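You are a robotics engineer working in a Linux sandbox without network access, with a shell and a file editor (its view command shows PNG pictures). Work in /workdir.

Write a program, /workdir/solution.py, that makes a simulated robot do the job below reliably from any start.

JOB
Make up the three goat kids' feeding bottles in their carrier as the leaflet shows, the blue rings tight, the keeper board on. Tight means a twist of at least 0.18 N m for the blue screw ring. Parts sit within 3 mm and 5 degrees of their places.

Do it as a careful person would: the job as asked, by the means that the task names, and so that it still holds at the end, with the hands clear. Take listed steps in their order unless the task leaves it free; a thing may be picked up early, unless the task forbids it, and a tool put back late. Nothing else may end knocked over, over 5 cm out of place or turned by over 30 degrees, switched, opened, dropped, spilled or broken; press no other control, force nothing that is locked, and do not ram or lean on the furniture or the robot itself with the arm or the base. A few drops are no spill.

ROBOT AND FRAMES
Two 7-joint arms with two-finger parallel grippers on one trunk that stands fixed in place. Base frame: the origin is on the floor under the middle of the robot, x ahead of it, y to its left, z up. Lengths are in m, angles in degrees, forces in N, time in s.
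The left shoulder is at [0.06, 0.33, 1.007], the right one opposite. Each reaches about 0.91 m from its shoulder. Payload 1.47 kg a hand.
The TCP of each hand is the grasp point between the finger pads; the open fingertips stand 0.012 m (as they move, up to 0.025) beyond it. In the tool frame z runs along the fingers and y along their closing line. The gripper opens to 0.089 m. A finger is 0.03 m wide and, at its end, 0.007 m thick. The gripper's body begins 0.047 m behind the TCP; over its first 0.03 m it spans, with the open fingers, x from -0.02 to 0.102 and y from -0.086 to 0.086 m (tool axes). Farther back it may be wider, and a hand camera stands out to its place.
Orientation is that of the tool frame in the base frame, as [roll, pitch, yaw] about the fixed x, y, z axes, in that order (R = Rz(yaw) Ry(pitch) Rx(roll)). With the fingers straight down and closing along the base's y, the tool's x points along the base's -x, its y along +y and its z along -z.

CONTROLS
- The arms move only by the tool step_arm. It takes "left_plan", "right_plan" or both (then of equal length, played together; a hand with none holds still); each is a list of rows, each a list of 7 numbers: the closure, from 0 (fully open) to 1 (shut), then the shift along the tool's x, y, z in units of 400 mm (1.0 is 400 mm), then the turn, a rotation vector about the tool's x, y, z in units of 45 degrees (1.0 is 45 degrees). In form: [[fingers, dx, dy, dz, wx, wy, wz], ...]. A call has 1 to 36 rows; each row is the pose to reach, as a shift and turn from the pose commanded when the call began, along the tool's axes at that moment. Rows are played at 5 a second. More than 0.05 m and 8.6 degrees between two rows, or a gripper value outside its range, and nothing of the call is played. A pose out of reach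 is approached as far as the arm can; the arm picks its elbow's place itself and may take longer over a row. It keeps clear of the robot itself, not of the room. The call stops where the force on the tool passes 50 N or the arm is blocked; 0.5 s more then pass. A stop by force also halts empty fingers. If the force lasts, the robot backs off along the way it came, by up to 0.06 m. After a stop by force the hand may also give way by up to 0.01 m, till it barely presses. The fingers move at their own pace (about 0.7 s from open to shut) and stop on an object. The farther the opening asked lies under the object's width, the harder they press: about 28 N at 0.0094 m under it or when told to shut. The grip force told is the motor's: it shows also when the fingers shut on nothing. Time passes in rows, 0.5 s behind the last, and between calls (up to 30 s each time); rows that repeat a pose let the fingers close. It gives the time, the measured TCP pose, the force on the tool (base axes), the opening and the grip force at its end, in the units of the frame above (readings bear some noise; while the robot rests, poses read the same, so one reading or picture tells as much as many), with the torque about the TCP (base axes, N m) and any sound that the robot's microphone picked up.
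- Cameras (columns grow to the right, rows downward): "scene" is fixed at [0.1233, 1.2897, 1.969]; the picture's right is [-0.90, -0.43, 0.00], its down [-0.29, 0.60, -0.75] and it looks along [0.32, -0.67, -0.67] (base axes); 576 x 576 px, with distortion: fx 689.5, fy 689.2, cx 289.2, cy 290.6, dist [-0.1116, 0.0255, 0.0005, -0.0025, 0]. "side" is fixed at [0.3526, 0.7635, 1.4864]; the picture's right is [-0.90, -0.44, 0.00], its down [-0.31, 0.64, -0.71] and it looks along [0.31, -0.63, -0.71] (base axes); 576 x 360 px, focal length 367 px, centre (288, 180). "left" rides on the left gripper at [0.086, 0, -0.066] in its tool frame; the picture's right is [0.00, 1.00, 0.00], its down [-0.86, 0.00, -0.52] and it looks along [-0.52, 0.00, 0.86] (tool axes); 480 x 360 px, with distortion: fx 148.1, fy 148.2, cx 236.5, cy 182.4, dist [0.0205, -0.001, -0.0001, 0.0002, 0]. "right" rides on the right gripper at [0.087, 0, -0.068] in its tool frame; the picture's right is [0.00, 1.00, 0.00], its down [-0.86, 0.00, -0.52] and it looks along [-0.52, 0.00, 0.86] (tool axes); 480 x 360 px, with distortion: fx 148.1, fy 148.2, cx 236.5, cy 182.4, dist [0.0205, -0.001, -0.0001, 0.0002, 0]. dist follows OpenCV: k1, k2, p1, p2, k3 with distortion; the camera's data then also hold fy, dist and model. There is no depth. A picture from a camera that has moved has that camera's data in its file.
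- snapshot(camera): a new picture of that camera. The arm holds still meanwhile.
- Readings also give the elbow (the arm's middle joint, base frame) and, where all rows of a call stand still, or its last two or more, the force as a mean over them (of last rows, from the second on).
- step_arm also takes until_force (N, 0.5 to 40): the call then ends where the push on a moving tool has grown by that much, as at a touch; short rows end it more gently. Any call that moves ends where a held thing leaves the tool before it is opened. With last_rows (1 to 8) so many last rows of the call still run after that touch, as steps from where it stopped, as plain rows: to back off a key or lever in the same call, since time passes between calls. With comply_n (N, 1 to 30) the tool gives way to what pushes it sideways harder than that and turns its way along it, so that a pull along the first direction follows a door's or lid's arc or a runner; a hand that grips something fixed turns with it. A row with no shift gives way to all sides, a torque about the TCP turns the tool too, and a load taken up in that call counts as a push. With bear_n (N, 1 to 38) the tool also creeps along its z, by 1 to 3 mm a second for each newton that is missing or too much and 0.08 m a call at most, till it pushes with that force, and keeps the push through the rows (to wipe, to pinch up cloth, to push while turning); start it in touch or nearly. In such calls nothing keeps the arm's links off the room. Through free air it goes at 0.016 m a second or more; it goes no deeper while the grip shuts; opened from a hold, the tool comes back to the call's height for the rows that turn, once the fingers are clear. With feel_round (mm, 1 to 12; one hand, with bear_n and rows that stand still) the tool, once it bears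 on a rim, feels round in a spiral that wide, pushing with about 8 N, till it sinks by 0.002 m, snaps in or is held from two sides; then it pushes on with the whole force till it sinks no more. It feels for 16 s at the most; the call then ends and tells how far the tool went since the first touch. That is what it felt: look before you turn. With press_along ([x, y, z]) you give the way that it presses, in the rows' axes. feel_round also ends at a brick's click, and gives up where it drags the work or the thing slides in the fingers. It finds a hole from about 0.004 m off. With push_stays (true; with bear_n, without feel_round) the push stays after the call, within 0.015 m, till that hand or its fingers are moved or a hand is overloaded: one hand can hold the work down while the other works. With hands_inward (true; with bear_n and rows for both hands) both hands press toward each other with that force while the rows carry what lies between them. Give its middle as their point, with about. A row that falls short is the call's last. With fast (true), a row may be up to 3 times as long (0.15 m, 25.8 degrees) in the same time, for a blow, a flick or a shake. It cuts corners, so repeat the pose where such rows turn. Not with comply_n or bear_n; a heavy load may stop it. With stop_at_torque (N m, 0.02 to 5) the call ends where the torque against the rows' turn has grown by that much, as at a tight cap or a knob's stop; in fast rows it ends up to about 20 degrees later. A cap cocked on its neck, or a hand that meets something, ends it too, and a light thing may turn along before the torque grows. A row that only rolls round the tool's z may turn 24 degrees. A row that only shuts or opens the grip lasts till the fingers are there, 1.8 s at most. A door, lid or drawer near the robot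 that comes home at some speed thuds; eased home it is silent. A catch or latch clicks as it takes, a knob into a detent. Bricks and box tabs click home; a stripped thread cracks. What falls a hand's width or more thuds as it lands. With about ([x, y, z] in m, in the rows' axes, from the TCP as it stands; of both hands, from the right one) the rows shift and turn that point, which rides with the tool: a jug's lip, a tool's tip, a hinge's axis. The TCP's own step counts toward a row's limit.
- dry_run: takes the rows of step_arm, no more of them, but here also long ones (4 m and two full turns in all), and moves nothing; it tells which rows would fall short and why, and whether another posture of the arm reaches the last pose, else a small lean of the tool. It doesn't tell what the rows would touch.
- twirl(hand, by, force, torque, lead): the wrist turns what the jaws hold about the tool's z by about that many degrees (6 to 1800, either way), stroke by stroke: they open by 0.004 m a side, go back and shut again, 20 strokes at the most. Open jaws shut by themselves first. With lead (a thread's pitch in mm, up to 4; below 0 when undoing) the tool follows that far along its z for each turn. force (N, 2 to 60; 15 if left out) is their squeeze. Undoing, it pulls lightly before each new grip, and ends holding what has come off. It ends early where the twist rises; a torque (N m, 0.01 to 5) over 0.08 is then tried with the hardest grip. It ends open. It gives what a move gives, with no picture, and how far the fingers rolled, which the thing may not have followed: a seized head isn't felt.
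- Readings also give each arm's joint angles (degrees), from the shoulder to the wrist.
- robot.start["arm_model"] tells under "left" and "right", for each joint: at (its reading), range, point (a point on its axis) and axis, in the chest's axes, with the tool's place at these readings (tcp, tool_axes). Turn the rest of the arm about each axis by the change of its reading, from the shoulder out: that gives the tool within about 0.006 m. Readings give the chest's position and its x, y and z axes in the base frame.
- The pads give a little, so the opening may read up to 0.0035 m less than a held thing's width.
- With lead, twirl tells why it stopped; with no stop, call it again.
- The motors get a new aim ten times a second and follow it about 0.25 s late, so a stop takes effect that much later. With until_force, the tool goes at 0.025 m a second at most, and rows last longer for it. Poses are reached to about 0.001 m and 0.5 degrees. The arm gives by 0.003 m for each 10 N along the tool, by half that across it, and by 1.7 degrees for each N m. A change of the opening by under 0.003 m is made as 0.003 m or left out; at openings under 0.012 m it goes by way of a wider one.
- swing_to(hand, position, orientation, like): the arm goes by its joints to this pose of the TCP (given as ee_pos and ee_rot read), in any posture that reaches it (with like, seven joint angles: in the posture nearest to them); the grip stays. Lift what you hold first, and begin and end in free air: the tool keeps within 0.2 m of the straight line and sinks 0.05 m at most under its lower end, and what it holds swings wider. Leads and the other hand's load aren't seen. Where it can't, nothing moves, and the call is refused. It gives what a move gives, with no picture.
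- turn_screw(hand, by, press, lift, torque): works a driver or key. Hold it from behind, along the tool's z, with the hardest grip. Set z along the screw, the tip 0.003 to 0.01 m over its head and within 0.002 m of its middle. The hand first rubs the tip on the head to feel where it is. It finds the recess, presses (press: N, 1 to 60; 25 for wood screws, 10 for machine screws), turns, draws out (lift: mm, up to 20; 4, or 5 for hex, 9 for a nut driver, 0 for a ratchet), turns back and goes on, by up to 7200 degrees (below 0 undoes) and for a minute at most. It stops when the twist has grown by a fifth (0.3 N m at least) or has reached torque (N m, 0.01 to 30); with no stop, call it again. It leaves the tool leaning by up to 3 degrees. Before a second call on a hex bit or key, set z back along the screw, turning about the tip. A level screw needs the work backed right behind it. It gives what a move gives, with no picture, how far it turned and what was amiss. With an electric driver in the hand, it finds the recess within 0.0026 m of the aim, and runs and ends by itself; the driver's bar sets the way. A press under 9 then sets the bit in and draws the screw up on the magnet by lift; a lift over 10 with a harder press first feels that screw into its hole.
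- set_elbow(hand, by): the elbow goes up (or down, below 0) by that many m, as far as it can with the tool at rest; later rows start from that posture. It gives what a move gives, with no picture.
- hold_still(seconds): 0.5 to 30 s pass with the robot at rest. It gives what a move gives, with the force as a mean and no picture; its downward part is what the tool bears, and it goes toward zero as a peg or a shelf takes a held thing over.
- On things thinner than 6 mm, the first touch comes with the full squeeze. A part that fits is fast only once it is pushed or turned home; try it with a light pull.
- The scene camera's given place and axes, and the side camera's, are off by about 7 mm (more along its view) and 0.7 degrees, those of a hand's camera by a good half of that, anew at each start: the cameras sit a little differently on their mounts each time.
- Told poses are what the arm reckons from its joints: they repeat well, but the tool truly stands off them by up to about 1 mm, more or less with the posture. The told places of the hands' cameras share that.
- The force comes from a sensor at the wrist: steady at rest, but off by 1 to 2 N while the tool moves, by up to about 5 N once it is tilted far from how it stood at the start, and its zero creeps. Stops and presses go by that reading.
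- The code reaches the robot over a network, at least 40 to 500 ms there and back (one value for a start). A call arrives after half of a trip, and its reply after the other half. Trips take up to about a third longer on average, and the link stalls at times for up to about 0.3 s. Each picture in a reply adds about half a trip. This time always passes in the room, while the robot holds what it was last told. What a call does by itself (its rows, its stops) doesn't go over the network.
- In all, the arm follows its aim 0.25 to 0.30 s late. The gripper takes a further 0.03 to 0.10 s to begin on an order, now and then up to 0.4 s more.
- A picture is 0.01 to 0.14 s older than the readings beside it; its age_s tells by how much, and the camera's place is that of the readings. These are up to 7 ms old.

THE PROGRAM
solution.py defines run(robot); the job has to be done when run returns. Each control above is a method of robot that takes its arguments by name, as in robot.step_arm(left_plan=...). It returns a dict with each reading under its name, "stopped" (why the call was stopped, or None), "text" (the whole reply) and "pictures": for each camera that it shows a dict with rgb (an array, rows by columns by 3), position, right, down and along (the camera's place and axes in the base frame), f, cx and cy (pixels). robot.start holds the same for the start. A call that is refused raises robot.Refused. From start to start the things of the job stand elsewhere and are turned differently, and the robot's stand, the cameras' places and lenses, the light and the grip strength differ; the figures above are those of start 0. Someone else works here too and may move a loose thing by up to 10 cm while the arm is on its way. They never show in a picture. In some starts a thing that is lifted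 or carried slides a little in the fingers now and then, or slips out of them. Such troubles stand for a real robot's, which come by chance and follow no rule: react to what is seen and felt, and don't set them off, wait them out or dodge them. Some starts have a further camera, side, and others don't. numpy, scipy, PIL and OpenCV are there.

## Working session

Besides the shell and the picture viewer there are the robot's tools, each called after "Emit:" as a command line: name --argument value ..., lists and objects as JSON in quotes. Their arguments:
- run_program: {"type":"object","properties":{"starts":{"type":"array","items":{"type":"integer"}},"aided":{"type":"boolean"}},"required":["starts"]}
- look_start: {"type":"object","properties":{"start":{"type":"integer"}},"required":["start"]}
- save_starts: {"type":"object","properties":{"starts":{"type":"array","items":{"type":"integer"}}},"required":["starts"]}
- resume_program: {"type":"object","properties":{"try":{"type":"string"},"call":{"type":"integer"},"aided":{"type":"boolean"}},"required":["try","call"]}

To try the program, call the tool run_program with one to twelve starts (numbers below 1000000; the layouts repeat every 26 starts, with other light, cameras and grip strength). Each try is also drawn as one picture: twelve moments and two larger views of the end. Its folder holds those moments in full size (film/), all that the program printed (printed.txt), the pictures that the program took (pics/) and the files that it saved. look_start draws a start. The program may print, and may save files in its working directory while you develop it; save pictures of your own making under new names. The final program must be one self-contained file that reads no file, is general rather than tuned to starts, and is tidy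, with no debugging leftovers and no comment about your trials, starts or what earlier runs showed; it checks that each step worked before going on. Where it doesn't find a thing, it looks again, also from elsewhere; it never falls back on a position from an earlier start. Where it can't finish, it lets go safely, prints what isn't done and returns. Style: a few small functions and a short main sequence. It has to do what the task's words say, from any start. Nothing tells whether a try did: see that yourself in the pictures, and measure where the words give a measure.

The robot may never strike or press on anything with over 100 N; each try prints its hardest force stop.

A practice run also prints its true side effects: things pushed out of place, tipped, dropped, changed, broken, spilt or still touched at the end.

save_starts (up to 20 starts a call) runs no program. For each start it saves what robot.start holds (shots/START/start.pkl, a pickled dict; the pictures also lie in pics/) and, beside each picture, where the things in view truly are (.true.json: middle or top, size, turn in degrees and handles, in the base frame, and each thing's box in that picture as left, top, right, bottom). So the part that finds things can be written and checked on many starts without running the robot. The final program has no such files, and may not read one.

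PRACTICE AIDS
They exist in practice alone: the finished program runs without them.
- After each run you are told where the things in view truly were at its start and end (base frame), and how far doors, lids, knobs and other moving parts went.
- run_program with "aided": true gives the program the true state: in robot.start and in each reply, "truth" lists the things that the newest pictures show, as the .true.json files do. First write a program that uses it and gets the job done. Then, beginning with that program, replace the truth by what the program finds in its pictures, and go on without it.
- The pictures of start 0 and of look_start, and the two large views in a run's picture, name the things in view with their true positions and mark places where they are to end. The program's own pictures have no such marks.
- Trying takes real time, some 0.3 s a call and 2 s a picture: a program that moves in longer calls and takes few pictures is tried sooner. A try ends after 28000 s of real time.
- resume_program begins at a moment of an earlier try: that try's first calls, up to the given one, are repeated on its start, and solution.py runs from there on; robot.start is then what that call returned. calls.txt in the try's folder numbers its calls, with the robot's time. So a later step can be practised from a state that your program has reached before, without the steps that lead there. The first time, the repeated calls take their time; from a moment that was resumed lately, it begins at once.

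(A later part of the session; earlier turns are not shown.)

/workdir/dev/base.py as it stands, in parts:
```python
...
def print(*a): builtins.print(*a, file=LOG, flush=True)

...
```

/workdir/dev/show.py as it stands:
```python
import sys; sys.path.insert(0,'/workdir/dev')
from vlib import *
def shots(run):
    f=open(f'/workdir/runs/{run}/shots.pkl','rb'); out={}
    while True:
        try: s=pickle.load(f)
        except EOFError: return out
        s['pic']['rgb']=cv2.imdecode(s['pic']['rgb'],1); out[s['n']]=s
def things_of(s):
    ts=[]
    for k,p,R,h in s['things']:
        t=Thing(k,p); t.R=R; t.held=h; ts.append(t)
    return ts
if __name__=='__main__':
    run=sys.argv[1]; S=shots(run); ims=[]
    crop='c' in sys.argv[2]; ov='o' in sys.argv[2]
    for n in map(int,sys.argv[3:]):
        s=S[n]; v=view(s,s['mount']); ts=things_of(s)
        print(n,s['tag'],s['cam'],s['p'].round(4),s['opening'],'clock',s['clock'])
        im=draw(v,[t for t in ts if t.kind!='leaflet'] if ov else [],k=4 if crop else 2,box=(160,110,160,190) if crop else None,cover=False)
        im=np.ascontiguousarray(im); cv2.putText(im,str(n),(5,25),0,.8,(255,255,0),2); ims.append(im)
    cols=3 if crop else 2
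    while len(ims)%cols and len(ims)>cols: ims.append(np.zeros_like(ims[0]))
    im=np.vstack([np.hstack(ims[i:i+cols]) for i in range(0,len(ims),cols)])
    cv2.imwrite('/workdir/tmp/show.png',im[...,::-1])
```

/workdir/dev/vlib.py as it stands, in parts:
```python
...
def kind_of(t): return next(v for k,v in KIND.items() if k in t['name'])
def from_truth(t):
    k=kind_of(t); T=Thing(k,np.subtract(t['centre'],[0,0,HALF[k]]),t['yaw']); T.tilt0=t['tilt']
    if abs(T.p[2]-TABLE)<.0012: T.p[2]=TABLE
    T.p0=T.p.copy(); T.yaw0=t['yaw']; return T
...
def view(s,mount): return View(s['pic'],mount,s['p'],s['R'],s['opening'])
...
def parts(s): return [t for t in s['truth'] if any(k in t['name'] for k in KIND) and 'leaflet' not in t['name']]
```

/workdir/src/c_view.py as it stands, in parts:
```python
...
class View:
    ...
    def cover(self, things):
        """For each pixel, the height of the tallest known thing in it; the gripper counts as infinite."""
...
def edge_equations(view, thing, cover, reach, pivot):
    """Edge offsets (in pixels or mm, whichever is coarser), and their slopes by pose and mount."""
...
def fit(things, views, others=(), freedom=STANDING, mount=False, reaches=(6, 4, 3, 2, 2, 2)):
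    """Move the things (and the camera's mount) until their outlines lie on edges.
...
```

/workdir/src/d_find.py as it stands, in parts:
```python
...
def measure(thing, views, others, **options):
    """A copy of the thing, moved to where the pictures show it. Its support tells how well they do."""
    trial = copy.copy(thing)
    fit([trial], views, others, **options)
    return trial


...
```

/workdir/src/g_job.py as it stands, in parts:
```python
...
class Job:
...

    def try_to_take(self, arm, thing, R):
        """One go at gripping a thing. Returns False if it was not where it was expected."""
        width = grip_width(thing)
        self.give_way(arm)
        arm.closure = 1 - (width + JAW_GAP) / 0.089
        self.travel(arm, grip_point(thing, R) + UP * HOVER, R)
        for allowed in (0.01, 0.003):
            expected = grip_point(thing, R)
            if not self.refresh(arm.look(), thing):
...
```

View /workdir/tmp/s1.png

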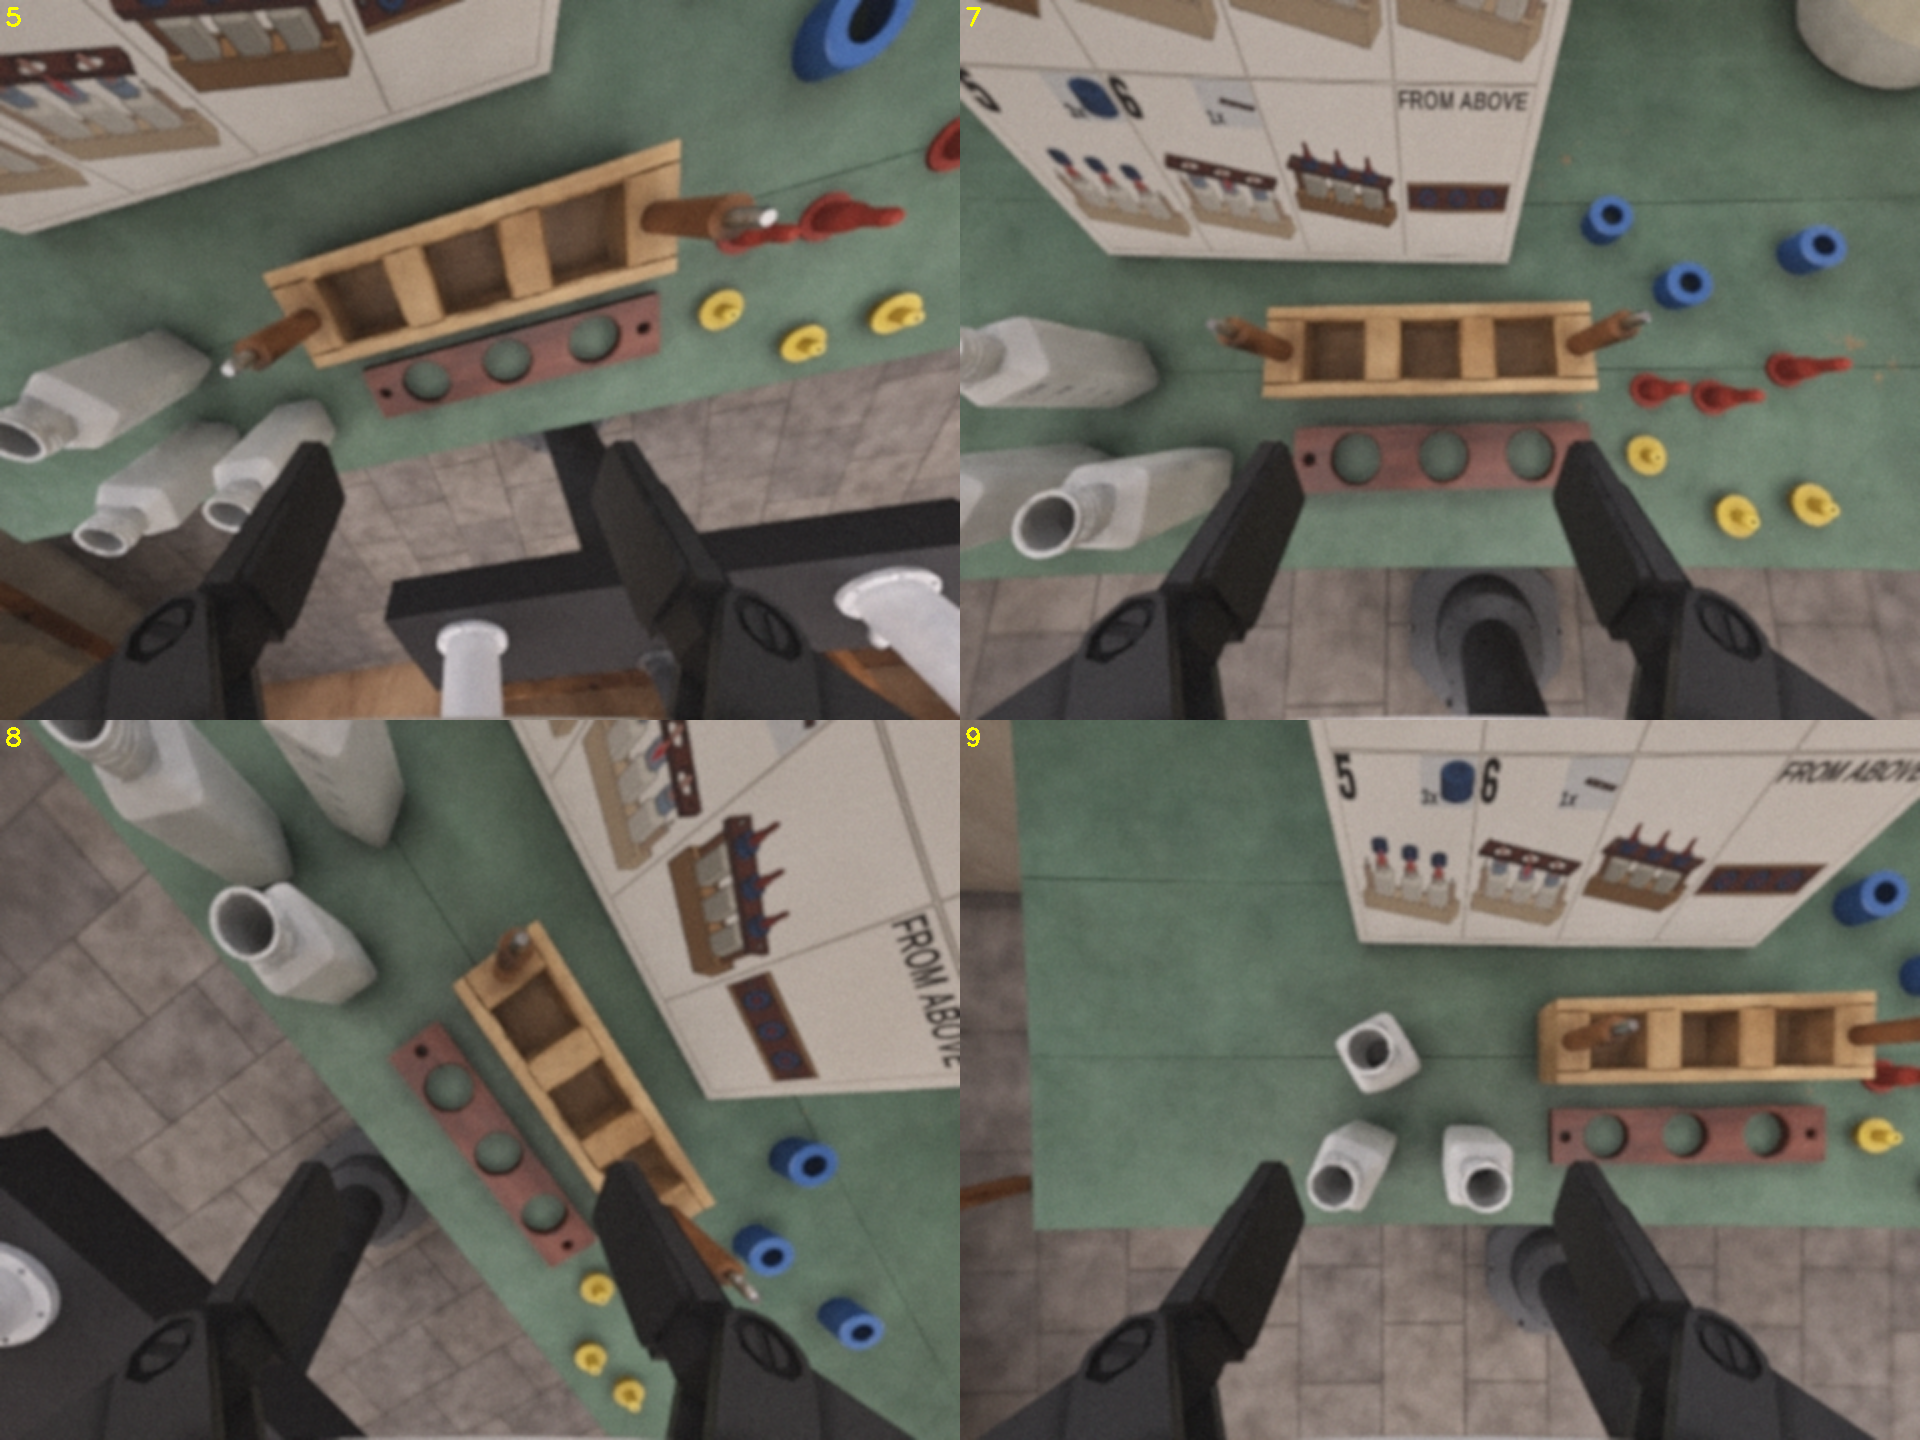

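View /workdir/tmp/show.png

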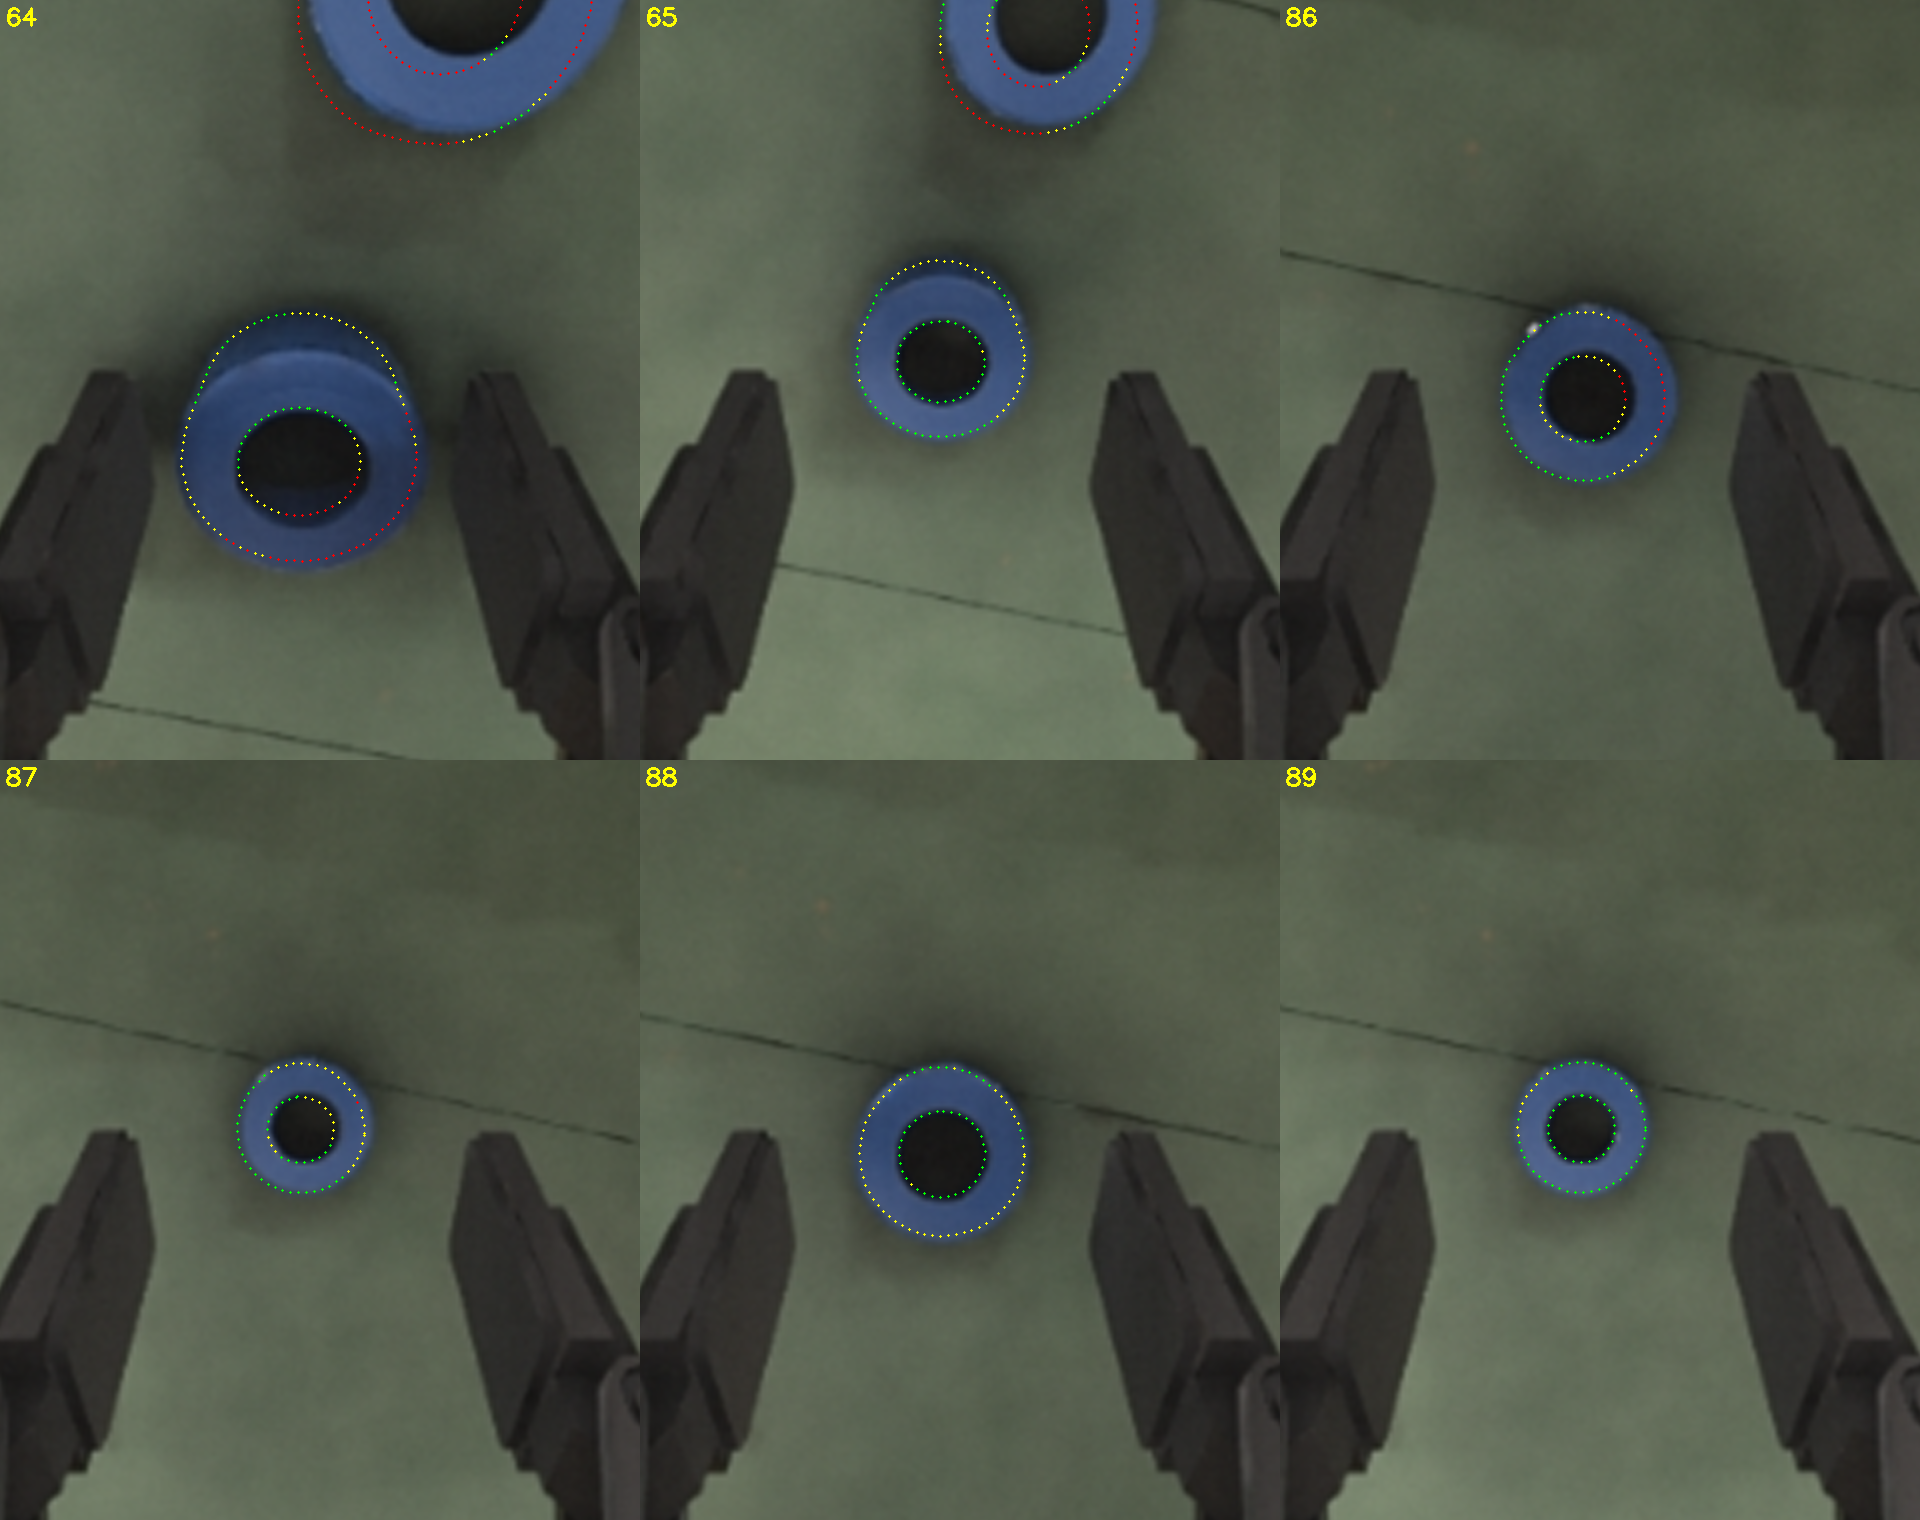

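```bash
cd /workdir && grep -h survey runs/026_*/log.txt | cut -c1-330; cat > dev/t8.py <<'E'
# survey offline: calibration against the mount fitted with all shots and true places
import sys; sys.path.insert(0,'/workdir/dev')
from show import *
import multiprocessing as mp
COUNTS = {'carrier': 1, 'board': 1, 'ring': 3, 'valve': 3, 'teat': 3, 'leaflet': 1, 'bottle': 3}
def truth_things(S):
    seen={}
    for s in S:
        for u in parts(s): seen[(kind_of(u),)+tuple(np.round(u['centre'],2))]=u
    return [from_truth(u) for u in seen.values()]
def one(run):
    S=[s for s in shots(run).values() if s['tag'].startswith('survey')][:9]
    T=truth_things(S); out=run+'\n'
    for cam in ('left','right'):
        ss=[s for s in S if s['cam']==cam]; m=np.zeros(6); vs=[view(s,m) for s in ss]
        ts=[copy.copy(t) for t in T]
        fit(ts,vs,mount=True,freedom=(.0004,.0004,1e-5,1e-5,1e-5,.005),reaches=(10,8,6,4,3,2,2,2))
        last=[s for s in shots(run).values() if s['cam']==cam][-1]['mount']
        out+='  %s true %s %s | err %s %s | %s\n'%(cam,(m[:3]*1000).round(1),np.degrees(m[3:]).round(2),((last-m)[:3]*1000).round(1),np.degrees((last-m)[3:]).round(2),' '.join('%s%.2f'%(t.kind[:2],t.support) for t in sorted(ts,key=lambda t:t.kind)))
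    return out
if __name__=='__main__':
    runs=sorted(r.split('/')[-1] for a in sys.argv[1:] for r in glob.glob('/workdir/runs/'+a+'*'))
    with mp.Pool(8) as p: print(''.join(p.map(one,runs)))
E
nproc; python3 dev/t8.py 026
```

```text
  35.3 survey ['c0.94', 'b1.00', 'r0.93', 'r0.99', 'r0.98', 'v0.81', 'v0.81', 'v0.84', 't0.90', 't0.88', 't0.92', 'l0.89', 'b0.97', 'b0.78', 'b0.97'] mounts [('[4.2 -1.4 -1.4]', [0.28, -0.54, -0.11]), ('[-1.8 -0.6 0.8]', [0.26, 0.48, -0.24])]
 117.8 TROUBLE in survey these were not found: bottle call 62
  78.5 survey ['c0.76', 'b0.82', 'r0.80', 'r0.80', 'r0.75', 'v0.80', 'v0.80', 'v0.82', 't0.75', 't0.85', 't0.89', 'l0.68', 'b0.85', 'b0.97', 'b0.87'] mounts [('[2.5 -0.6 -0.6]', [-0.51, -0.06, -0.04]), ('[-0.9 -0.3 6.7]', [-0.31, 0.21, 0.16])]
  35.2 survey ['c0.91', 'b0.98', 'r0.99', 'r0.98', 'r0.95', 'v0.80', 'v0.82', 'v0.77', 't0.86', 't0.95', 't0.89', 'l0.93', 'b0.76', 'b0.94', 'b0.97'] mounts [('[-3.4 -4.4 5.4]', [-0.26, 0.51, 0.15]), ('[-1.1 5.8 -4.1]', [-0.52, -0.12, 0.19])]
  35.9 survey ['c0.92', 'b0.98', 'r0.92', 'r0.95', 'r0.96', 'v0.76', 'v0.82', 'v0.85', 't0.90', 't0.91', 't0.93', 'l0.92', 'b0.93', 'b0.97', 'b0.96'] mounts [('[-0.1 3.8 8.0]', [-0.09, 0.21, 0.32]), ('[2.3 2.3 -7.4]', [-0.11, 0.17, 0.12])]
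  80.5 survey ['c0.90', 'b0.99', 'r0.85', 'r0.92', 'r0.96', 'v0.74', 'v0.81', 'v0.80', 't0.84', 't0.92', 't0.86', 'l0.86', 'b0.96', 'b0.93', 'b0.95'] mounts [('[4.1 1.1 1.7]', [-0.68, 0.42, -0.08]), ('[-3.2 -0.3 -4.6]', [-0.42, -0.11, -0.02])]
  40.4 survey ['c0.92', 'b0.99', 'r0.93', 'r0.95', 'r0.96', 'v0.81', 'v0.77', 'v0.83', 't0.94', 't0.95', 't0.93', 'l0.89', 'b0.69', 'b0.96', 'b0.96'] mounts [('[-1.5 -5.7 -7.4]', [-0.26, 0.11, 0.2]), ('[-2.0 2.0 -7.4]', [-0.07, -0.02, -0.19])]
  40.0 survey ['c0.92', 'b0.99', 'r0.90', 'r0.89', 'r0.95', 'v0.79', 'v0.78', 'v0.71', 't0.82', 't0.84', 't0.84', 'l0.94', 'b0.88', 'b0.85', 'b0.93'] mounts [('[4.8 2.4 0.8]', [-0.11, 0.03, 0.05]), ('[0.8 3.2 -8.5]', [-0.11, -0.19, 0.16])]
  39.7 survey ['c0.91', 'b0.98', 'r0.82', 'r0.90', 'r0.81', 'v0.79', 'v0.79', 'v0.82', 't0.93', 't0.90', 't0.94', 'l0.83', 'b0.80', 'b0.95', 'b0.93'] mounts [('[-1.9 0.4 1.5]', [-0.09, 0.1, -0.19]), ('[-0.9 2.3 7.6]', [-0.61, 0.69, -0.58])]
  37.3 survey ['c0.93', 'b1.00', 'r0.91', 'r0.88', 'r0.80', 'v0.77', 'v0.81', 'v0.79', 't0.84', 't0.81', 't0.89', 'l0.91', 'b0.83', 'b0.95', 'b0.96'] mounts [('[1.0 -1.3 -4.7]', [0.03, -0.23, -0.25]), ('[1.9 -1.2 -0.1]', [-0.1, -0.06, 0.26])]
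2
026_start37
  left true [ 4.3 -1.7 -1.7] [ 0.23 -0.59 -0.17] | err [-0.1  0.4  0.3] [0.05 0.05 0.06] | bo1.00 bo0.97 bo0.93 bo0.97 ca0.98 ri1.00 ri1.00 ri0.99 te0.95 te0.96 te0.89 va0.83 va0.72 va0.72
  right true [-1.7 -0.4  1. ] [ 0.26  0.47 -0.17] | err [-0.1 -0.2 -0.2] [-0.    0.01 -0.07] | bo0.99 bo0.00 bo0.00 bo0.00 ca0.88 ri0.97 ri1.00 ri0.94 te0.98 te0.90 te0.96 va0.86 va0.90 va0.92
026_start39
  left true [ 2.1 -3.  11.9] [-0.35  0.2   0.12] | err [-0.1 -0.   0. ] [ 0.02  0.01 -0.02] | bo0.95 bo0.95 bo0.88 bo0.94 ca0.87 ri0.97 ri0.96 ri0.98 te0.92 te0.99 te0.96 va0.85 va0.71 va0.73
  right true [1.6 4.3 1.3] [0.37 0.21 0.1 ] | err [ 0.2 -0.1  0.1] [-0.03 -0.02  0.1 ] | bo0.99 bo0.00 bo0.00 bo0.00 ca0.89 ri0.97 ri1.00 ri1.00 te0.97 te0.93 te0.96 va0.83 va0.94 va0.93
026_start40
  left true [ 2.4 -0.5 -0.7] [-0.45 -0.03 -0.04] | err [ 0.1 -0.1  0.1] [-0.06 -0.02 -0.  ] | bo1.00 bo0.98 bo0.94 bo0.95 ca0.97 ri0.99 ri0.98 ri0.99 te0.95 te0.99 te0.90 va0.82 va0.83 va0.69
  right true [-1.   0.4  7.6] [-0.29  0.17 -0.05] | err [ 0.1 -0.7 -1. ] [-0.02  0.04  0.21] | bo0.93 bo0.00 bo0.00 bo0.66 ca0.78 ri0.95 ri0.91 ri0.83 te0.90 te0.95 te0.92 va0.86 va0.82 va0.83
026_start43
  left true [-3.3 -4.8  5.1] [-0.31  0.43  0.03] | err [-0.1  0.4  0.4] [0.05 0.08 0.12] | bo0.99 bo0.97 bo0.98 bo0.92 ca0.93 ri0.95 ri0.95 ri1.00 te0.95 te0.98 te0.95 va0.73 va0.74 va0.65
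  right true [-1.1  5.6 -4.8] [-0.53 -0.07  0.2 ] | err [-0.1  0.2  0.6] [ 0.01 -0.05 -0.01] | bo0.99 bo0.00 bo0.00 bo0.00 ca0.88 ri0.94 ri0.99 ri0.96 te0.98 te0.95 te0.93 va0.84 va0.89 va0.84
026_start44
  left true [-0.   3.6  7.8] [-0.11  0.18  0.28] | err [-0.1  0.2  0.2] [0.02 0.03 0.04] | bo1.00 bo0.96 bo0.95 bo0.97 ca0.96 ri0.98 ri1.00 ri0.99 te0.93 te0.92 te0.97 va0.81 va0.78 va0.69
  right true [ 2.3  2.1 -8. ] [-0.12  0.22  0.14] | err [0.  0.2 0.6] [ 0.01 -0.05 -0.01] | bo0.97 bo0.00 bo0.00 bo0.60 ca0.85 ri0.85 ri0.94 ri0.97 te0.97 te0.94 te0.92 va0.89 va0.88 va0.79
026_start46
  left true [4.4 0.9 1.7] [-0.72  0.35 -0.07] | err [-0.3  0.2  0. ] [ 0.04  0.07 -0.  ] | bo1.00 bo0.97 bo0.92 bo0.93 ca0.95 ri0.98 ri0.98 ri0.98 te0.96 te0.89 te0.88 va0.77 va0.71 va0.69
  right true [-3.   0.3 -3.9] [-0.4  -0.14  0.04] | err [-0.1 -0.6 -0.7] [-0.02  0.03 -0.06] | bo0.98 bo0.00 bo0.00 bo0.75 ca0.85 ri0.99 ri0.89 ri0.86 te0.93 te0.94 te0.95 va0.91 va0.87 va0.82
026_start47
  left true [-1.7 -5.9 -7.5] [-0.24  0.15  0.17] | err [0.2 0.2 0.1] [-0.02 -0.03  0.04] | bo1.00 bo0.96 bo0.95 bo0.97 ca0.97 ri0.99 ri0.98 ri1.00 te0.94 te0.97 te0.93 va0.76 va0.77 va0.71
  right true [-2.2  1.5 -8.1] [-0.1   0.01 -0.22] | err [0.2 0.5 0.7] [ 0.02 -0.04  0.02] | bo0.99 bo0.00 bo0.00 bo0.00 ca0.84 ri0.97 ri0.86 ri0.98 te0.97 te0.94 te0.91 va0.92 va0.82 va0.87
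026_start48
  left true [5.2 1.8 0.2] [-0.19 -0.13 -0.07] | err [-0.4  0.6  0.6] [0.08 0.15 0.12] | bo1.00 bo0.95 bo0.89 bo0.90 ca0.97 ri0.95 ri0.91 ri1.00 te0.92 te0.87 te0.65 va0.78 va0.68 va0.56
  right true [ 0.9  3.  -8.9] [-0.12 -0.17  0.21] | err [-0.1  0.2  0.4] [ 0.01 -0.02 -0.05] | bo1.00 bo0.00 bo0.00 bo0.00 ca0.94 ri0.89 ri0.99 ri0.97 te0.94 te0.93 te0.93 va0.87 va0.87 va0.85
026_start49
  left true [-2.2  0.9  1.4] [-0.    0.17 -0.19] | err [ 0.3 -0.4  0.1] [-0.09 -0.07 -0.  ] | bo0.99 bo0.94 bo0.85 bo0.93 ca0.97 ri0.89 ri0.97 ri0.97 te0.91 te0.93 te0.97 va0.82 va0.71 va0.72
  right true [-1.3  2.1  6.8] [-0.61  0.75 -0.61] | err [0.4 0.2 0.9] [ 0.   -0.06  0.03] | bo1.00 bo0.00 bo0.00 bo0.00 ca0.86 ri0.89 ri0.95 ri0.87 te0.99 te0.95 te0.89 va0.87 va0.90 va0.84
026_start51
  left true [ 1.3 -1.8 -4.7] [-0.08 -0.33 -0.35] | err [-0.2  0.5  0.1] [0.11 0.1  0.1 ] | bo1.00 bo0.93 bo0.91 bo0.97 ca0.97 ri0.94 ri0.98 ri0.97 te0.91 te0.92 te0.88 va0.77 va0.72 va0.72
  right true [ 2.  -1.1  0. ] [-0.1  -0.08  0.27] | err [-0.1 -0.1 -0.1] [ 0.    0.02 -0.01] | bo0.99 bo0.00 bo0.00 bo0.00 ca0.91 ri0.92 ri1.00 ri0.92 te0.97 te0.94 te0.95 va0.88 va0.89 va0.95
```

```bash
cd /workdir && cat > dev/t9.py <<'E'
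# edge bias and support of the target in close looks, by run and camera
import sys; sys.path.insert(0,'/workdir/dev')
from show import *
import multiprocessing as mp, collections
def one(run):
    D=collections.defaultdict(list)
    for n,s in shots(run).items():
        if not s['tag'].endswith('try_to_take'): continue
        ts=things_of(s); t=min((t for t in ts if t.kind!='leaflet' and t.kind!='carrier'),key=lambda t:np.linalg.norm((t.p-s['p'])[:2]))
        if not t.upright: continue
        us=[from_truth(u) for u in parts(s) if kind_of(u)==t.kind]
        if not us: continue
        u=min(us,key=lambda u:np.linalg.norm(u.p-t.p))
        if np.linalg.norm(u.p-t.p)>.006: continue
        v=view(s,s['mount']); rest=[o for o in ts if o is not t]
        m=measure(t,[v],rest)
        r=edge_equations(v,m,v.cover(rest),3,m.p); r=r[np.isfinite(r[:,0])]
        D[(s['cam'][0],t.kind)].append([np.median(r[:,0]),m.support,np.linalg.norm((m.p-u.p)[:2])*1000])
    return run,D
if __name__=='__main__':
    runs=sorted(r.split('/')[-1] for a in sys.argv[1:] for r in glob.glob('/workdir/runs/'+a+'*'))
    with mp.Pool(2) as p:
        for run,D in p.map(one,runs):
            print(run[-9:],' '.join('%s%s %+.2f/%.2f/%.1f'%(c,k[:3],np.mean(v,0)[0],np.min(v,0)[1],np.max(v,0)[2]) for (c,k),v in sorted(D.items())))
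E
time python3 dev/t9.py 016 019 026
```

```text
16_start0 lboa +0.13/0.95/0.9 lbot -0.01/0.75/1.0 lrin +0.03/1.00/0.6 ltea +0.09/0.59/1.3 lval +0.01/0.93/0.9 rrin +0.04/0.91/1.4
16_start1 lboa +0.25/0.97/0.4 lbot +0.02/0.91/1.1 lrin +0.02/0.95/0.4 ltea +0.15/0.83/0.9 lval +nan/0.00/1.0 rrin +0.12/1.00/0.8 rtea -0.10/0.72/0.8
6_start12 lboa +0.18/0.96/1.1 lbot -0.05/0.90/1.2 lrin -0.01/0.92/1.1 ltea -0.12/0.70/1.6 lval -0.00/0.93/1.8 rrin +0.11/1.00/0.8 rtea -0.16/0.77/1.0
6_start16 lboa +0.27/0.95/0.8 lbot +0.09/0.90/1.6 lrin +0.08/0.94/1.2 ltea -0.05/0.69/1.9 lval +0.10/0.92/1.3 rrin +0.14/0.95/1.3 rtea -0.06/0.65/0.7
6_start24 lboa +0.21/0.98/1.2 lbot -0.02/0.95/0.8 lrin -0.02/0.93/1.0 ltea -0.02/0.75/1.1 lval +0.01/0.89/0.7 rrin +0.10/1.00/1.6
16_start3 lboa +0.25/0.94/0.8 lbot +0.07/0.92/1.3 lrin +0.11/1.00/1.2 ltea -0.01/0.70/1.4 lval +0.16/0.93/1.2 rrin +0.03/1.00/0.9 rtea +0.04/0.73/1.6
16_start6 lboa +0.25/0.98/1.2 lbot +0.09/0.97/1.2 lrin +0.05/0.98/1.5 ltea -0.11/0.60/1.1 lval +0.15/0.87/0.9 rrin +0.05/1.00/0.6
16_start7 lboa +0.17/0.95/0.2 lbot -0.03/0.93/1.2 lrin -0.09/0.95/1.0 ltea -0.05/0.71/1.2 lval +0.05/0.87/1.1 rrin +0.04/1.00/0.7
9_start10 lboa +0.26/0.91/0.4 lbot +0.11/0.86/1.3 lrin +0.17/0.95/0.8 ltea +0.04/0.74/1.3 lval +0.18/0.91/1.1 rrin +0.12/0.95/2.3
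9_start11 lboa +0.17/0.96/1.0 lbot -0.05/0.86/1.1 lrin -0.06/0.94/1.2 ltea -0.04/0.71/1.2 lval +0.04/0.95/1.2 rrin -0.01/0.97/2.0
9_start13 lbot -0.04/0.94/0.6 lrin +0.07/1.00/0.7 ltea -0.02/0.75/0.8 lval +0.08/0.93/0.7 rrin +0.08/1.00/2.8
9_start14 lbot +0.15/0.90/1.2 lrin +0.29/0.98/0.9 ltea +0.06/0.74/0.7 lval +0.22/0.93/0.8 rtea -0.16/0.81/1.3
9_start15 lboa +0.27/0.92/1.0 lbot +0.09/0.96/1.4 lrin +0.07/0.95/1.6 ltea +0.02/0.62/1.2 lval +0.16/0.91/1.3 rrin +0.09/0.96/1.0
9_start19 lboa +0.13/0.91/1.1 lbot +0.10/0.95/1.4 lrin +0.07/0.96/1.9 ltea -0.05/0.58/2.1 lval +0.13/0.85/1.8 rrin -0.06/0.95/0.9 rtea -0.12/0.71/1.3
19_start2 lboa +0.23/0.98/1.2 lbot +0.07/0.90/0.9 lrin +0.10/0.96/0.7 ltea +0.18/0.75/0.9 lval +0.06/0.90/0.7 rrin +0.06/0.98/0.7
19_start4 lboa +0.23/0.96/1.2 lbot -0.01/0.89/1.5 lrin +0.03/0.92/0.9 ltea +0.17/0.83/1.1 lval +0.07/0.94/0.9 rrin +0.13/1.00/1.0
19_start5 lboa +0.26/0.99/0.7 lbot -0.00/0.94/1.9 lrin -0.01/0.95/1.9 ltea +0.07/0.72/1.6 lval +0.07/0.92/1.3 rrin +0.10/1.00/1.2 rtea -0.06/0.78/2.0
19_start8 lbot -0.00/0.87/1.0 lval +0.10/0.91/1.2
6_start37 lboa +0.18/1.00/0.7 lbot -0.03/0.95/1.3 lrin -0.05/0.99/1.4 ltea -0.05/0.73/1.4 lval +0.02/0.96/1.2 rrin +0.04/0.98/1.1
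6_start39 
6_start40 lboa +0.24/0.96/0.9 lbot -0.06/0.88/0.9 lrin -0.01/0.92/1.6 ltea -0.04/0.70/1.2 lval +0.00/0.90/1.3 rrin +0.51/1.00/1.9 rtea +0.06/0.67/2.9
6_start43 lboa +0.17/0.98/1.6 lbot -0.05/0.98/2.2 lrin -0.09/0.94/1.3 ltea -0.07/0.62/2.5 lval -0.06/0.93/1.9 rrin +0.01/1.00/1.4 rtea +0.00/0.75/1.7
6_start44 lbot -0.01/0.94/0.7 lrin +0.09/1.00/0.6 ltea +0.03/0.79/0.8 lval +0.00/0.95/0.8 rtea -0.15/0.80/0.9
6_start46 lboa +0.23/0.95/0.3 lbot +0.08/0.90/1.1 lrin +0.06/0.95/0.8 ltea +0.03/0.65/0.8 lval +0.13/0.89/1.0 rrin +0.01/0.98/1.5
6_start47 lboa +0.22/0.98/0.8 lbot -0.02/0.84/1.3 lrin +0.01/0.98/1.0 ltea -0.07/0.65/1.6 lval +0.09/0.90/1.6 rrin +0.06/0.99/1.9 rtea +0.08/0.82/1.4
6_start48 lboa +0.12/0.89/2.5 lbot -0.02/0.96/2.5 lrin -0.03/0.85/2.6 ltea -0.04/0.60/2.3 lval +0.08/0.87/2.4 rrin +0.06/0.98/1.3
6_start49 lbot +0.09/0.82/0.9 lrin +0.09/0.91/0.9 ltea -0.04/0.75/1.5 lval +0.10/0.94/1.1 rrin +0.80/0.31/2.4 rtea +0.38/0.66/1.7
6_start51 lboa +0.12/0.94/1.0 lbot +0.06/0.70/1.8 lrin +0.05/0.96/1.7 ltea -0.08/0.58/2.0 lval +0.07/0.84/2.0 rrin +0.01/0.97/0.8 rtea -0.09/0.76/0.6
numpy/_core/fromnumeric.py:3860: RuntimeWarning: Mean of empty slice.
  return _methods._mean(a, axis=axis, dtype=dtype,
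numpy/_core/_methods.py:144: RuntimeWarning: invalid value encountered in scalar divide
  ret = ret.dtype.type(ret / rcount)

real	0m21.274s
user	0m34.486s
sys	0m1.325s
```

```bash
cd /workdir && cat > dev/t10.py <<'E'
import sys; sys.path.insert(0,'/workdir/dev')
from show import *
run=sys.argv[1]; S=shots(run)
for n,s in S.items():
    if s['cam']!='right' or n>int(sys.argv[2]): continue
    ts=[from_truth(u) for u in parts(s) if u['tilt']<2]; ts=[t for t in ts if t.p[2]<.745 and np.linalg.norm(t.p-s['p'])>.025]
    m=s['mount'].copy(); v=view(s,m)
    fit(ts,[v],mount=True,freedom=(.0003,.0003,1e-5,1e-5,1e-5,.005),reaches=(8,6,4,3,2,2,2))
    print(n,s['tag'][-12:],s['p'].round(3),'f',s['pic']['f'],s['pic']['fy'],'age',s['pic'].get('age_s'),'d',((m-s['mount'])[:3]*1000).round(1),np.degrees((m-s['mount'])[3:]).round(2),'cam in tool',((s['pic']['position']-s['p'])@s['R']*1000).round(1))
E
python3 dev/t10.py 026_start49 90
```

```text
1 survey/tour [ 0.642 -0.2    0.92 ] f 148.1 148.2 age 0.031 d [-2.4  1.5  7. ] [-0.48  0.82 -0.69] cam in tool [ 86.   -0.  -67.3]
2 survey/tour [ 0.639 -0.121  0.92 ] f 148.1 148.2 age 0.023 d [-1.3  2.3  6.7] [-0.53  0.81 -0.59] cam in tool [ 86.    0.  -67.4]
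3 survey/tour [ 0.62  -0.16   0.919] f 148.1 148.2 age 0.041 d [-1.4  3.7  6.4] [-0.41  0.76 -0.5 ] cam in tool [ 86.6   0.2 -67.2]
4 survey/tour [ 0.55 -0.3   0.98] f 148.1 148.2 age 0.023 d [-1.8  3.2  6.8] [-0.5   0.76 -0.55] cam in tool [ 86.7   0.3 -67. ]
21 /search/tour [ 0.64 -0.2   0.92] f 148.1 148.2 age 0.031 d [-1.3 -1.6 -0.9] [ 0.07 -0.11 -0.02] cam in tool [ 86.3   0.4 -67.3]
22 /search/tour [ 0.639 -0.121  0.92 ] f 148.1 148.2 age 0.03 d [-0.5 -0.  -1.1] [ 0.16 -0.05 -0.02] cam in tool [ 86.4   0.2 -67.3]
23 /search/tour [ 0.62 -0.16  0.92] f 148.1 148.2 age 0.042 d [-0.9  0.1  0.1] [-0.23  0.23  0.1 ] cam in tool [ 85.8  -0.1 -67.1]
24 /search/tour [ 0.549 -0.299  0.98 ] f 148.1 148.2 age 0.02 d [-0.8  0.3 -0.1] [ 0.04 -0.11 -0.02] cam in tool [ 86.2   0.4 -67. ]
53 /try_to_take [ 0.674 -0.251  0.836] f 148.1 148.2 age 0.044 d [-1.8 -0.1  4.8] [-0.08 -0.07 -0.16] cam in tool [ 86.9   0.2 -67. ]
54 /try_to_take [ 0.675 -0.252  0.792] f 148.1 148.2 age 0.023 d [-2.8 -1.4  4.4] [-0.42  0.13 -0.14] cam in tool [ 86.5   0.3 -67. ]
55 tch/set_down [ 0.619 -0.2    0.862] f 148.1 148.2 age 0.024 d [-0.9 -1.2  5.6] [-0.11 -0.35 -0.34] cam in tool [ 86.6   0.5 -67.1]
63 /try_to_take [ 0.775 -0.161  0.82 ] f 148.1 148.2 age 0.026 d [-1.2 -1.3  7.1] [-0.34 -0.25  0.15] cam in tool [ 86.8   0.2 -67.5]
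64 /try_to_take [ 0.775 -0.163  0.776] f 148.1 148.2 age 0.034 d [-1.7 -1.1  6.6] [-0.47 -0.14  0.18] cam in tool [ 86.7   0.4 -67. ]
65 /try_to_take [ 0.776 -0.164  0.821] f 148.1 148.2 age 0.025 d [-1.1 -1.2  6.8] [-0.34 -0.26  0.18] cam in tool [ 86.4  -0.2 -67.3]
66 /try_to_take [ 0.775 -0.163  0.82 ] f 148.1 148.2 age 0.036 d [-1.3 -1.3  6.9] [-0.37 -0.23  0.16] cam in tool [ 86.5   0.4 -67.4]
67 /try_to_take [ 0.775 -0.163  0.866] f 148.1 148.2 age 0.027 d [-0.9 -1.9  6.8] [-0.37 -0.24 -0.02] cam in tool [ 86.4   0.5 -67.2]
68 /try_to_take [ 0.775 -0.164  0.82 ] f 148.1 148.2 age 0.031 d [-1.5 -1.1  6.8] [-0.34 -0.22  0.17] cam in tool [ 86.8   0.  -67. ]
69 /try_to_take [ 0.776 -0.164  0.776] f 148.1 148.2 age 0.043 d [-1.8 -1.3  6.4] [-0.44 -0.15  0.17] cam in tool [ 86.5   0.3 -67.1]
70 /try_to_take [ 0.776 -0.163  0.821] f 148.1 148.2 age 0.021 d [-1.2 -1.4  7. ] [-0.36 -0.24  0.19] cam in tool [ 86.7   0.1 -67.2]
76 /search/tour [ 0.64  -0.2    0.962] f 148.1 148.2 age 0.027 d [-1.3  0.2  4.2] [-0.25 -0.33  0.06] cam in tool [ 86.3   0.6 -67.5]
77 /search/tour [ 0.639 -0.12   0.963] f 148.1 148.2 age 0.022 d [-1.2 -2.6  3.5] [-0.03 -0.23 -0.03] cam in tool [ 86.    1.3 -67.6]
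78 /search/tour [ 0.621 -0.16   0.962] f 148.1 148.2 age 0.03 d [-1.3  0.4  4.6] [-0.34  0.38  0.08] cam in tool [ 87.    0.3 -67.1]
79 /search/tour [ 0.55  -0.3    0.981] f 148.1 148.2 age 0.038 d [-0.9 -0.4  4.9] [-0.53 -0.06  0.04] cam in tool [ 86.3   0.3 -67.5]
80 /try_to_take [ 0.774 -0.165  0.828] f 148.1 148.2 age 0.046 d [-1.3 -1.6  7. ] [-0.37 -0.23  0.14] cam in tool [ 86.6   0.4 -67.3]
81 /try_to_take [ 0.778 -0.164  0.785] f 148.1 148.2 age 0.044 d [-1.8 -1.4  7. ] [-0.55 -0.14  0.18] cam in tool [ 86.6   0.5 -67.2]
82 tch/set_down [ 0.698 -0.1    0.846] f 148.1 148.2 age 0.04 d [-1.4 -0.9  5.8] [-0.23 -0.15 -0.1 ] cam in tool [ 86.6   0.4 -67.4]
86 /try_to_take [ 0.851 -0.165  0.822] f 148.1 148.2 age 0.048 d [-0.8  0.9  7.3] [-0.06 -0.42 -0.13] cam in tool [ 86.6   0.3 -67.4]
87 /try_to_take [ 0.851 -0.166  0.867] f 148.1 148.2 age 0.039 d [-0.7  1.1  6.5] [ 0.05 -0.31 -0.09] cam in tool [ 86.   0. -67.]
88 /try_to_take [ 0.851 -0.167  0.821] f 148.1 148.2 age 0.027 d [-0.4  0.7  7.5] [-0.15 -0.51 -0.13] cam in tool [ 86.3  -0.  -66.9]
89 /try_to_take [ 0.852 -0.167  0.866] f 148.1 148.2 age 0.044 d [-0.3  1.4  6.1] [ 0.15 -0.34 -0.06] cam in tool [ 86.4  -0.1 -67.1]
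90 /try_to_take [ 0.852 -0.167  0.822] f 148.1 148.2 age 0.045 d [-0.8  0.8  7.4] [-0.08 -0.49 -0.13] cam in tool [ 86.    0.3 -67.2]
```

```bash
cd /workdir && python3 - <<'E'
import sys; sys.path.insert(0,'/workdir/dev')
from show import *
S=shots('026_start49')
for n in (4,21,24,53,63,76,86): s=S[n]; print(n,(s['mount']*1000).round(1),s['pic']['f'],s['pic']['cx'],s['pic']['cy'],s['pic']['dist'],s['clock'])
E
grep -n "take.*right" runs/026_start49/log.txt | head -5; grep -n "take.*right" runs/026_start40/log.txt | head; python3 dev/t10.py 026_start40 90 | cut -c1-130; grep -n "right" runs/026_start49/calls.txt | sed -n 1,60p | cut -c1-110
```

```text
4 [0. 0. 0. 0. 0. 0.] 148.1 236.5 182.4 [ 0.0205 -0.001  -0.0001  0.0002  0.    ] 20.3
21 [ -0.9   2.3   7.6 -10.7  12.  -10.2] 148.1 236.5 182.4 [ 0.0205 -0.001  -0.0001  0.0002  0.    ] 127.8
24 [ -0.9   2.3   7.6 -10.7  12.  -10.2] 148.1 236.5 182.4 [ 0.0205 -0.001  -0.0001  0.0002  0.    ] 138.7
53 [ -0.9   2.3   7.6 -10.7  12.  -10.2] 148.1 236.5 182.4 [ 0.0205 -0.001  -0.0001  0.0002  0.    ] 354.9
63 [ -0.9   2.3   7.6 -10.7  12.  -10.2] 148.1 236.5 182.4 [ 0.0205 -0.001  -0.0001  0.0002  0.    ] 549.7
76 [ -0.9   2.3   7.6 -10.7  12.  -10.2] 148.1 236.5 182.4 [ 0.0205 -0.001  -0.0001  0.0002  0.    ] 595.0
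86 [ -0.9   2.3   7.6 -10.7  12.  -10.2] 148.1 236.5 182.4 [ 0.0205 -0.001  -0.0001  0.0002  0.    ] 782.2
47: 365.1 take #54 right True teat [ 0.676 -0.253  0.76 ] h8 l15 open 0.0112 q[144,-44,-130,103,-52,40,32]
71: 555.6 take #65 right False ring [ 0.777 -0.163  0.74 ] h14 l15 open 0.058 q[166,-63,-131,66,-52,55,22]
73: 559.6 take #67 right False ring [ 0.776 -0.163  0.74 ] h13 l15 open 0.058 q[166,-60,-129,64,-50,60,21]
77: 606.0 take #79 right False ring [ 0.776 -0.164  0.749] h10 l30 open 0.058 q[148,16,-146,140,28,26,-28]
78: 627.2 take #81 right True ring [ 0.78  -0.163  0.769] h13 l15 open 0.0436 q[169,-63,-138,65,-46,52,20]
47: 357.1 take #56 right True teat [ 0.734 -0.23   0.76 ] h8 l15 open 0.0108 q[36,48,-36,88,39,41,-22]
97: 670.5 take #69 right True ring [ 0.875 -0.044  0.76 ] h19 l45 open 0.0436 q[32,77,-27,46,50,18,-26]
1 survey/tour [ 0.64  -0.199  0.921] f 148.1 148.2 age 0.088 d [-2.   2.4  7.4] [-0.02  0.12 -0.13] cam in tool [ 86.5   0.3 -67.1
2 survey/tour [ 0.64  -0.121  0.92 ] f 148.1 148.2 age 0.096 d [-1.6  1.7  7.5] [-0.13  0.17 -0.05] cam in tool [ 86.5   0.3 -67.4
3 survey/tour [ 0.62 -0.16  0.92] f 148.1 148.2 age 0.111 d [-1.   3.9  7. ] [0.3  0.53 0.12] cam in tool [ 86.5  -0.1 -67.1]
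4 survey/tour [ 0.549 -0.299  0.98 ] f 148.1 148.2 age 0.111 d [-1.   3.2  8.5] [ 0.    0.25 -0.05] cam in tool [ 86.5   0.1 -67.2
10 survey/tour [ 0.681 -0.201  0.918] f 148.1 148.2 age 0.09 d [-1.3  2.6  1.3] [ 0.33 -0.11 -0.28] cam in tool [ 86.4   0.3 -67.2
11 survey/tour [ 0.68 -0.12  0.92] f 148.1 148.2 age 0.098 d [-0.9  1.8  1. ] [ 0.13 -0.05 -0.14] cam in tool [ 86.3   0.1 -67.1]
12 survey/tour [ 0.66  -0.161  0.92 ] f 148.1 148.2 age 0.083 d [-0.6  4.3  0.6] [ 0.51  0.45 -0.  ] cam in tool [ 86.8  -0.1 -66.
13 survey/tour [ 0.59  -0.299  0.98 ] f 148.1 148.2 age 0.096 d [-0.2  3.7  2. ] [ 0.36  0.08 -0.19] cam in tool [ 86.5   0.2 -67.
55 /try_to_take [ 0.73  -0.231  0.836] f 148.1 148.2 age 0.096 d [-0.5  3.5  2.2] [ 0.44  0.01 -0.06] cam in tool [ 86.7   0.2 -67
56 /try_to_take [ 0.733 -0.232  0.792] f 148.1 148.2 age 0.098 d [-0.1  2.6  2.2] [ 0.06 -0.23 -0.04] cam in tool [ 86.7  -0.2 -67
57 tch/set_down [ 0.638 -0.18   0.862] f 148.1 148.2 age 0.113 d [-0.2  2.1  2.2] [ 0.23  0.02 -0.29] cam in tool [ 86.8  -0.2 -67
68 /try_to_take [ 0.863 -0.048  0.82 ] f 148.1 148.2 age 0.108 d [0.2 2.4 3.8] [-0.19 -0.3  -0.23] cam in tool [ 86.7   0.5 -67.4]
69 /try_to_take [ 0.864 -0.048  0.776] f 148.1 148.2 age 0.108 d [-0.2  2.7  2.6] [-0.02  0.02 -0.  ] cam in tool [ 86.7   0.2 -67
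70 tch/set_down [ 0.71  -0.063  0.846] f 148.1 148.2 age 0.098 d [-1.   2.2  1.2] [ 0.17 -0.2  -0.07] cam in tool [ 85.7  -0.2 -67
```

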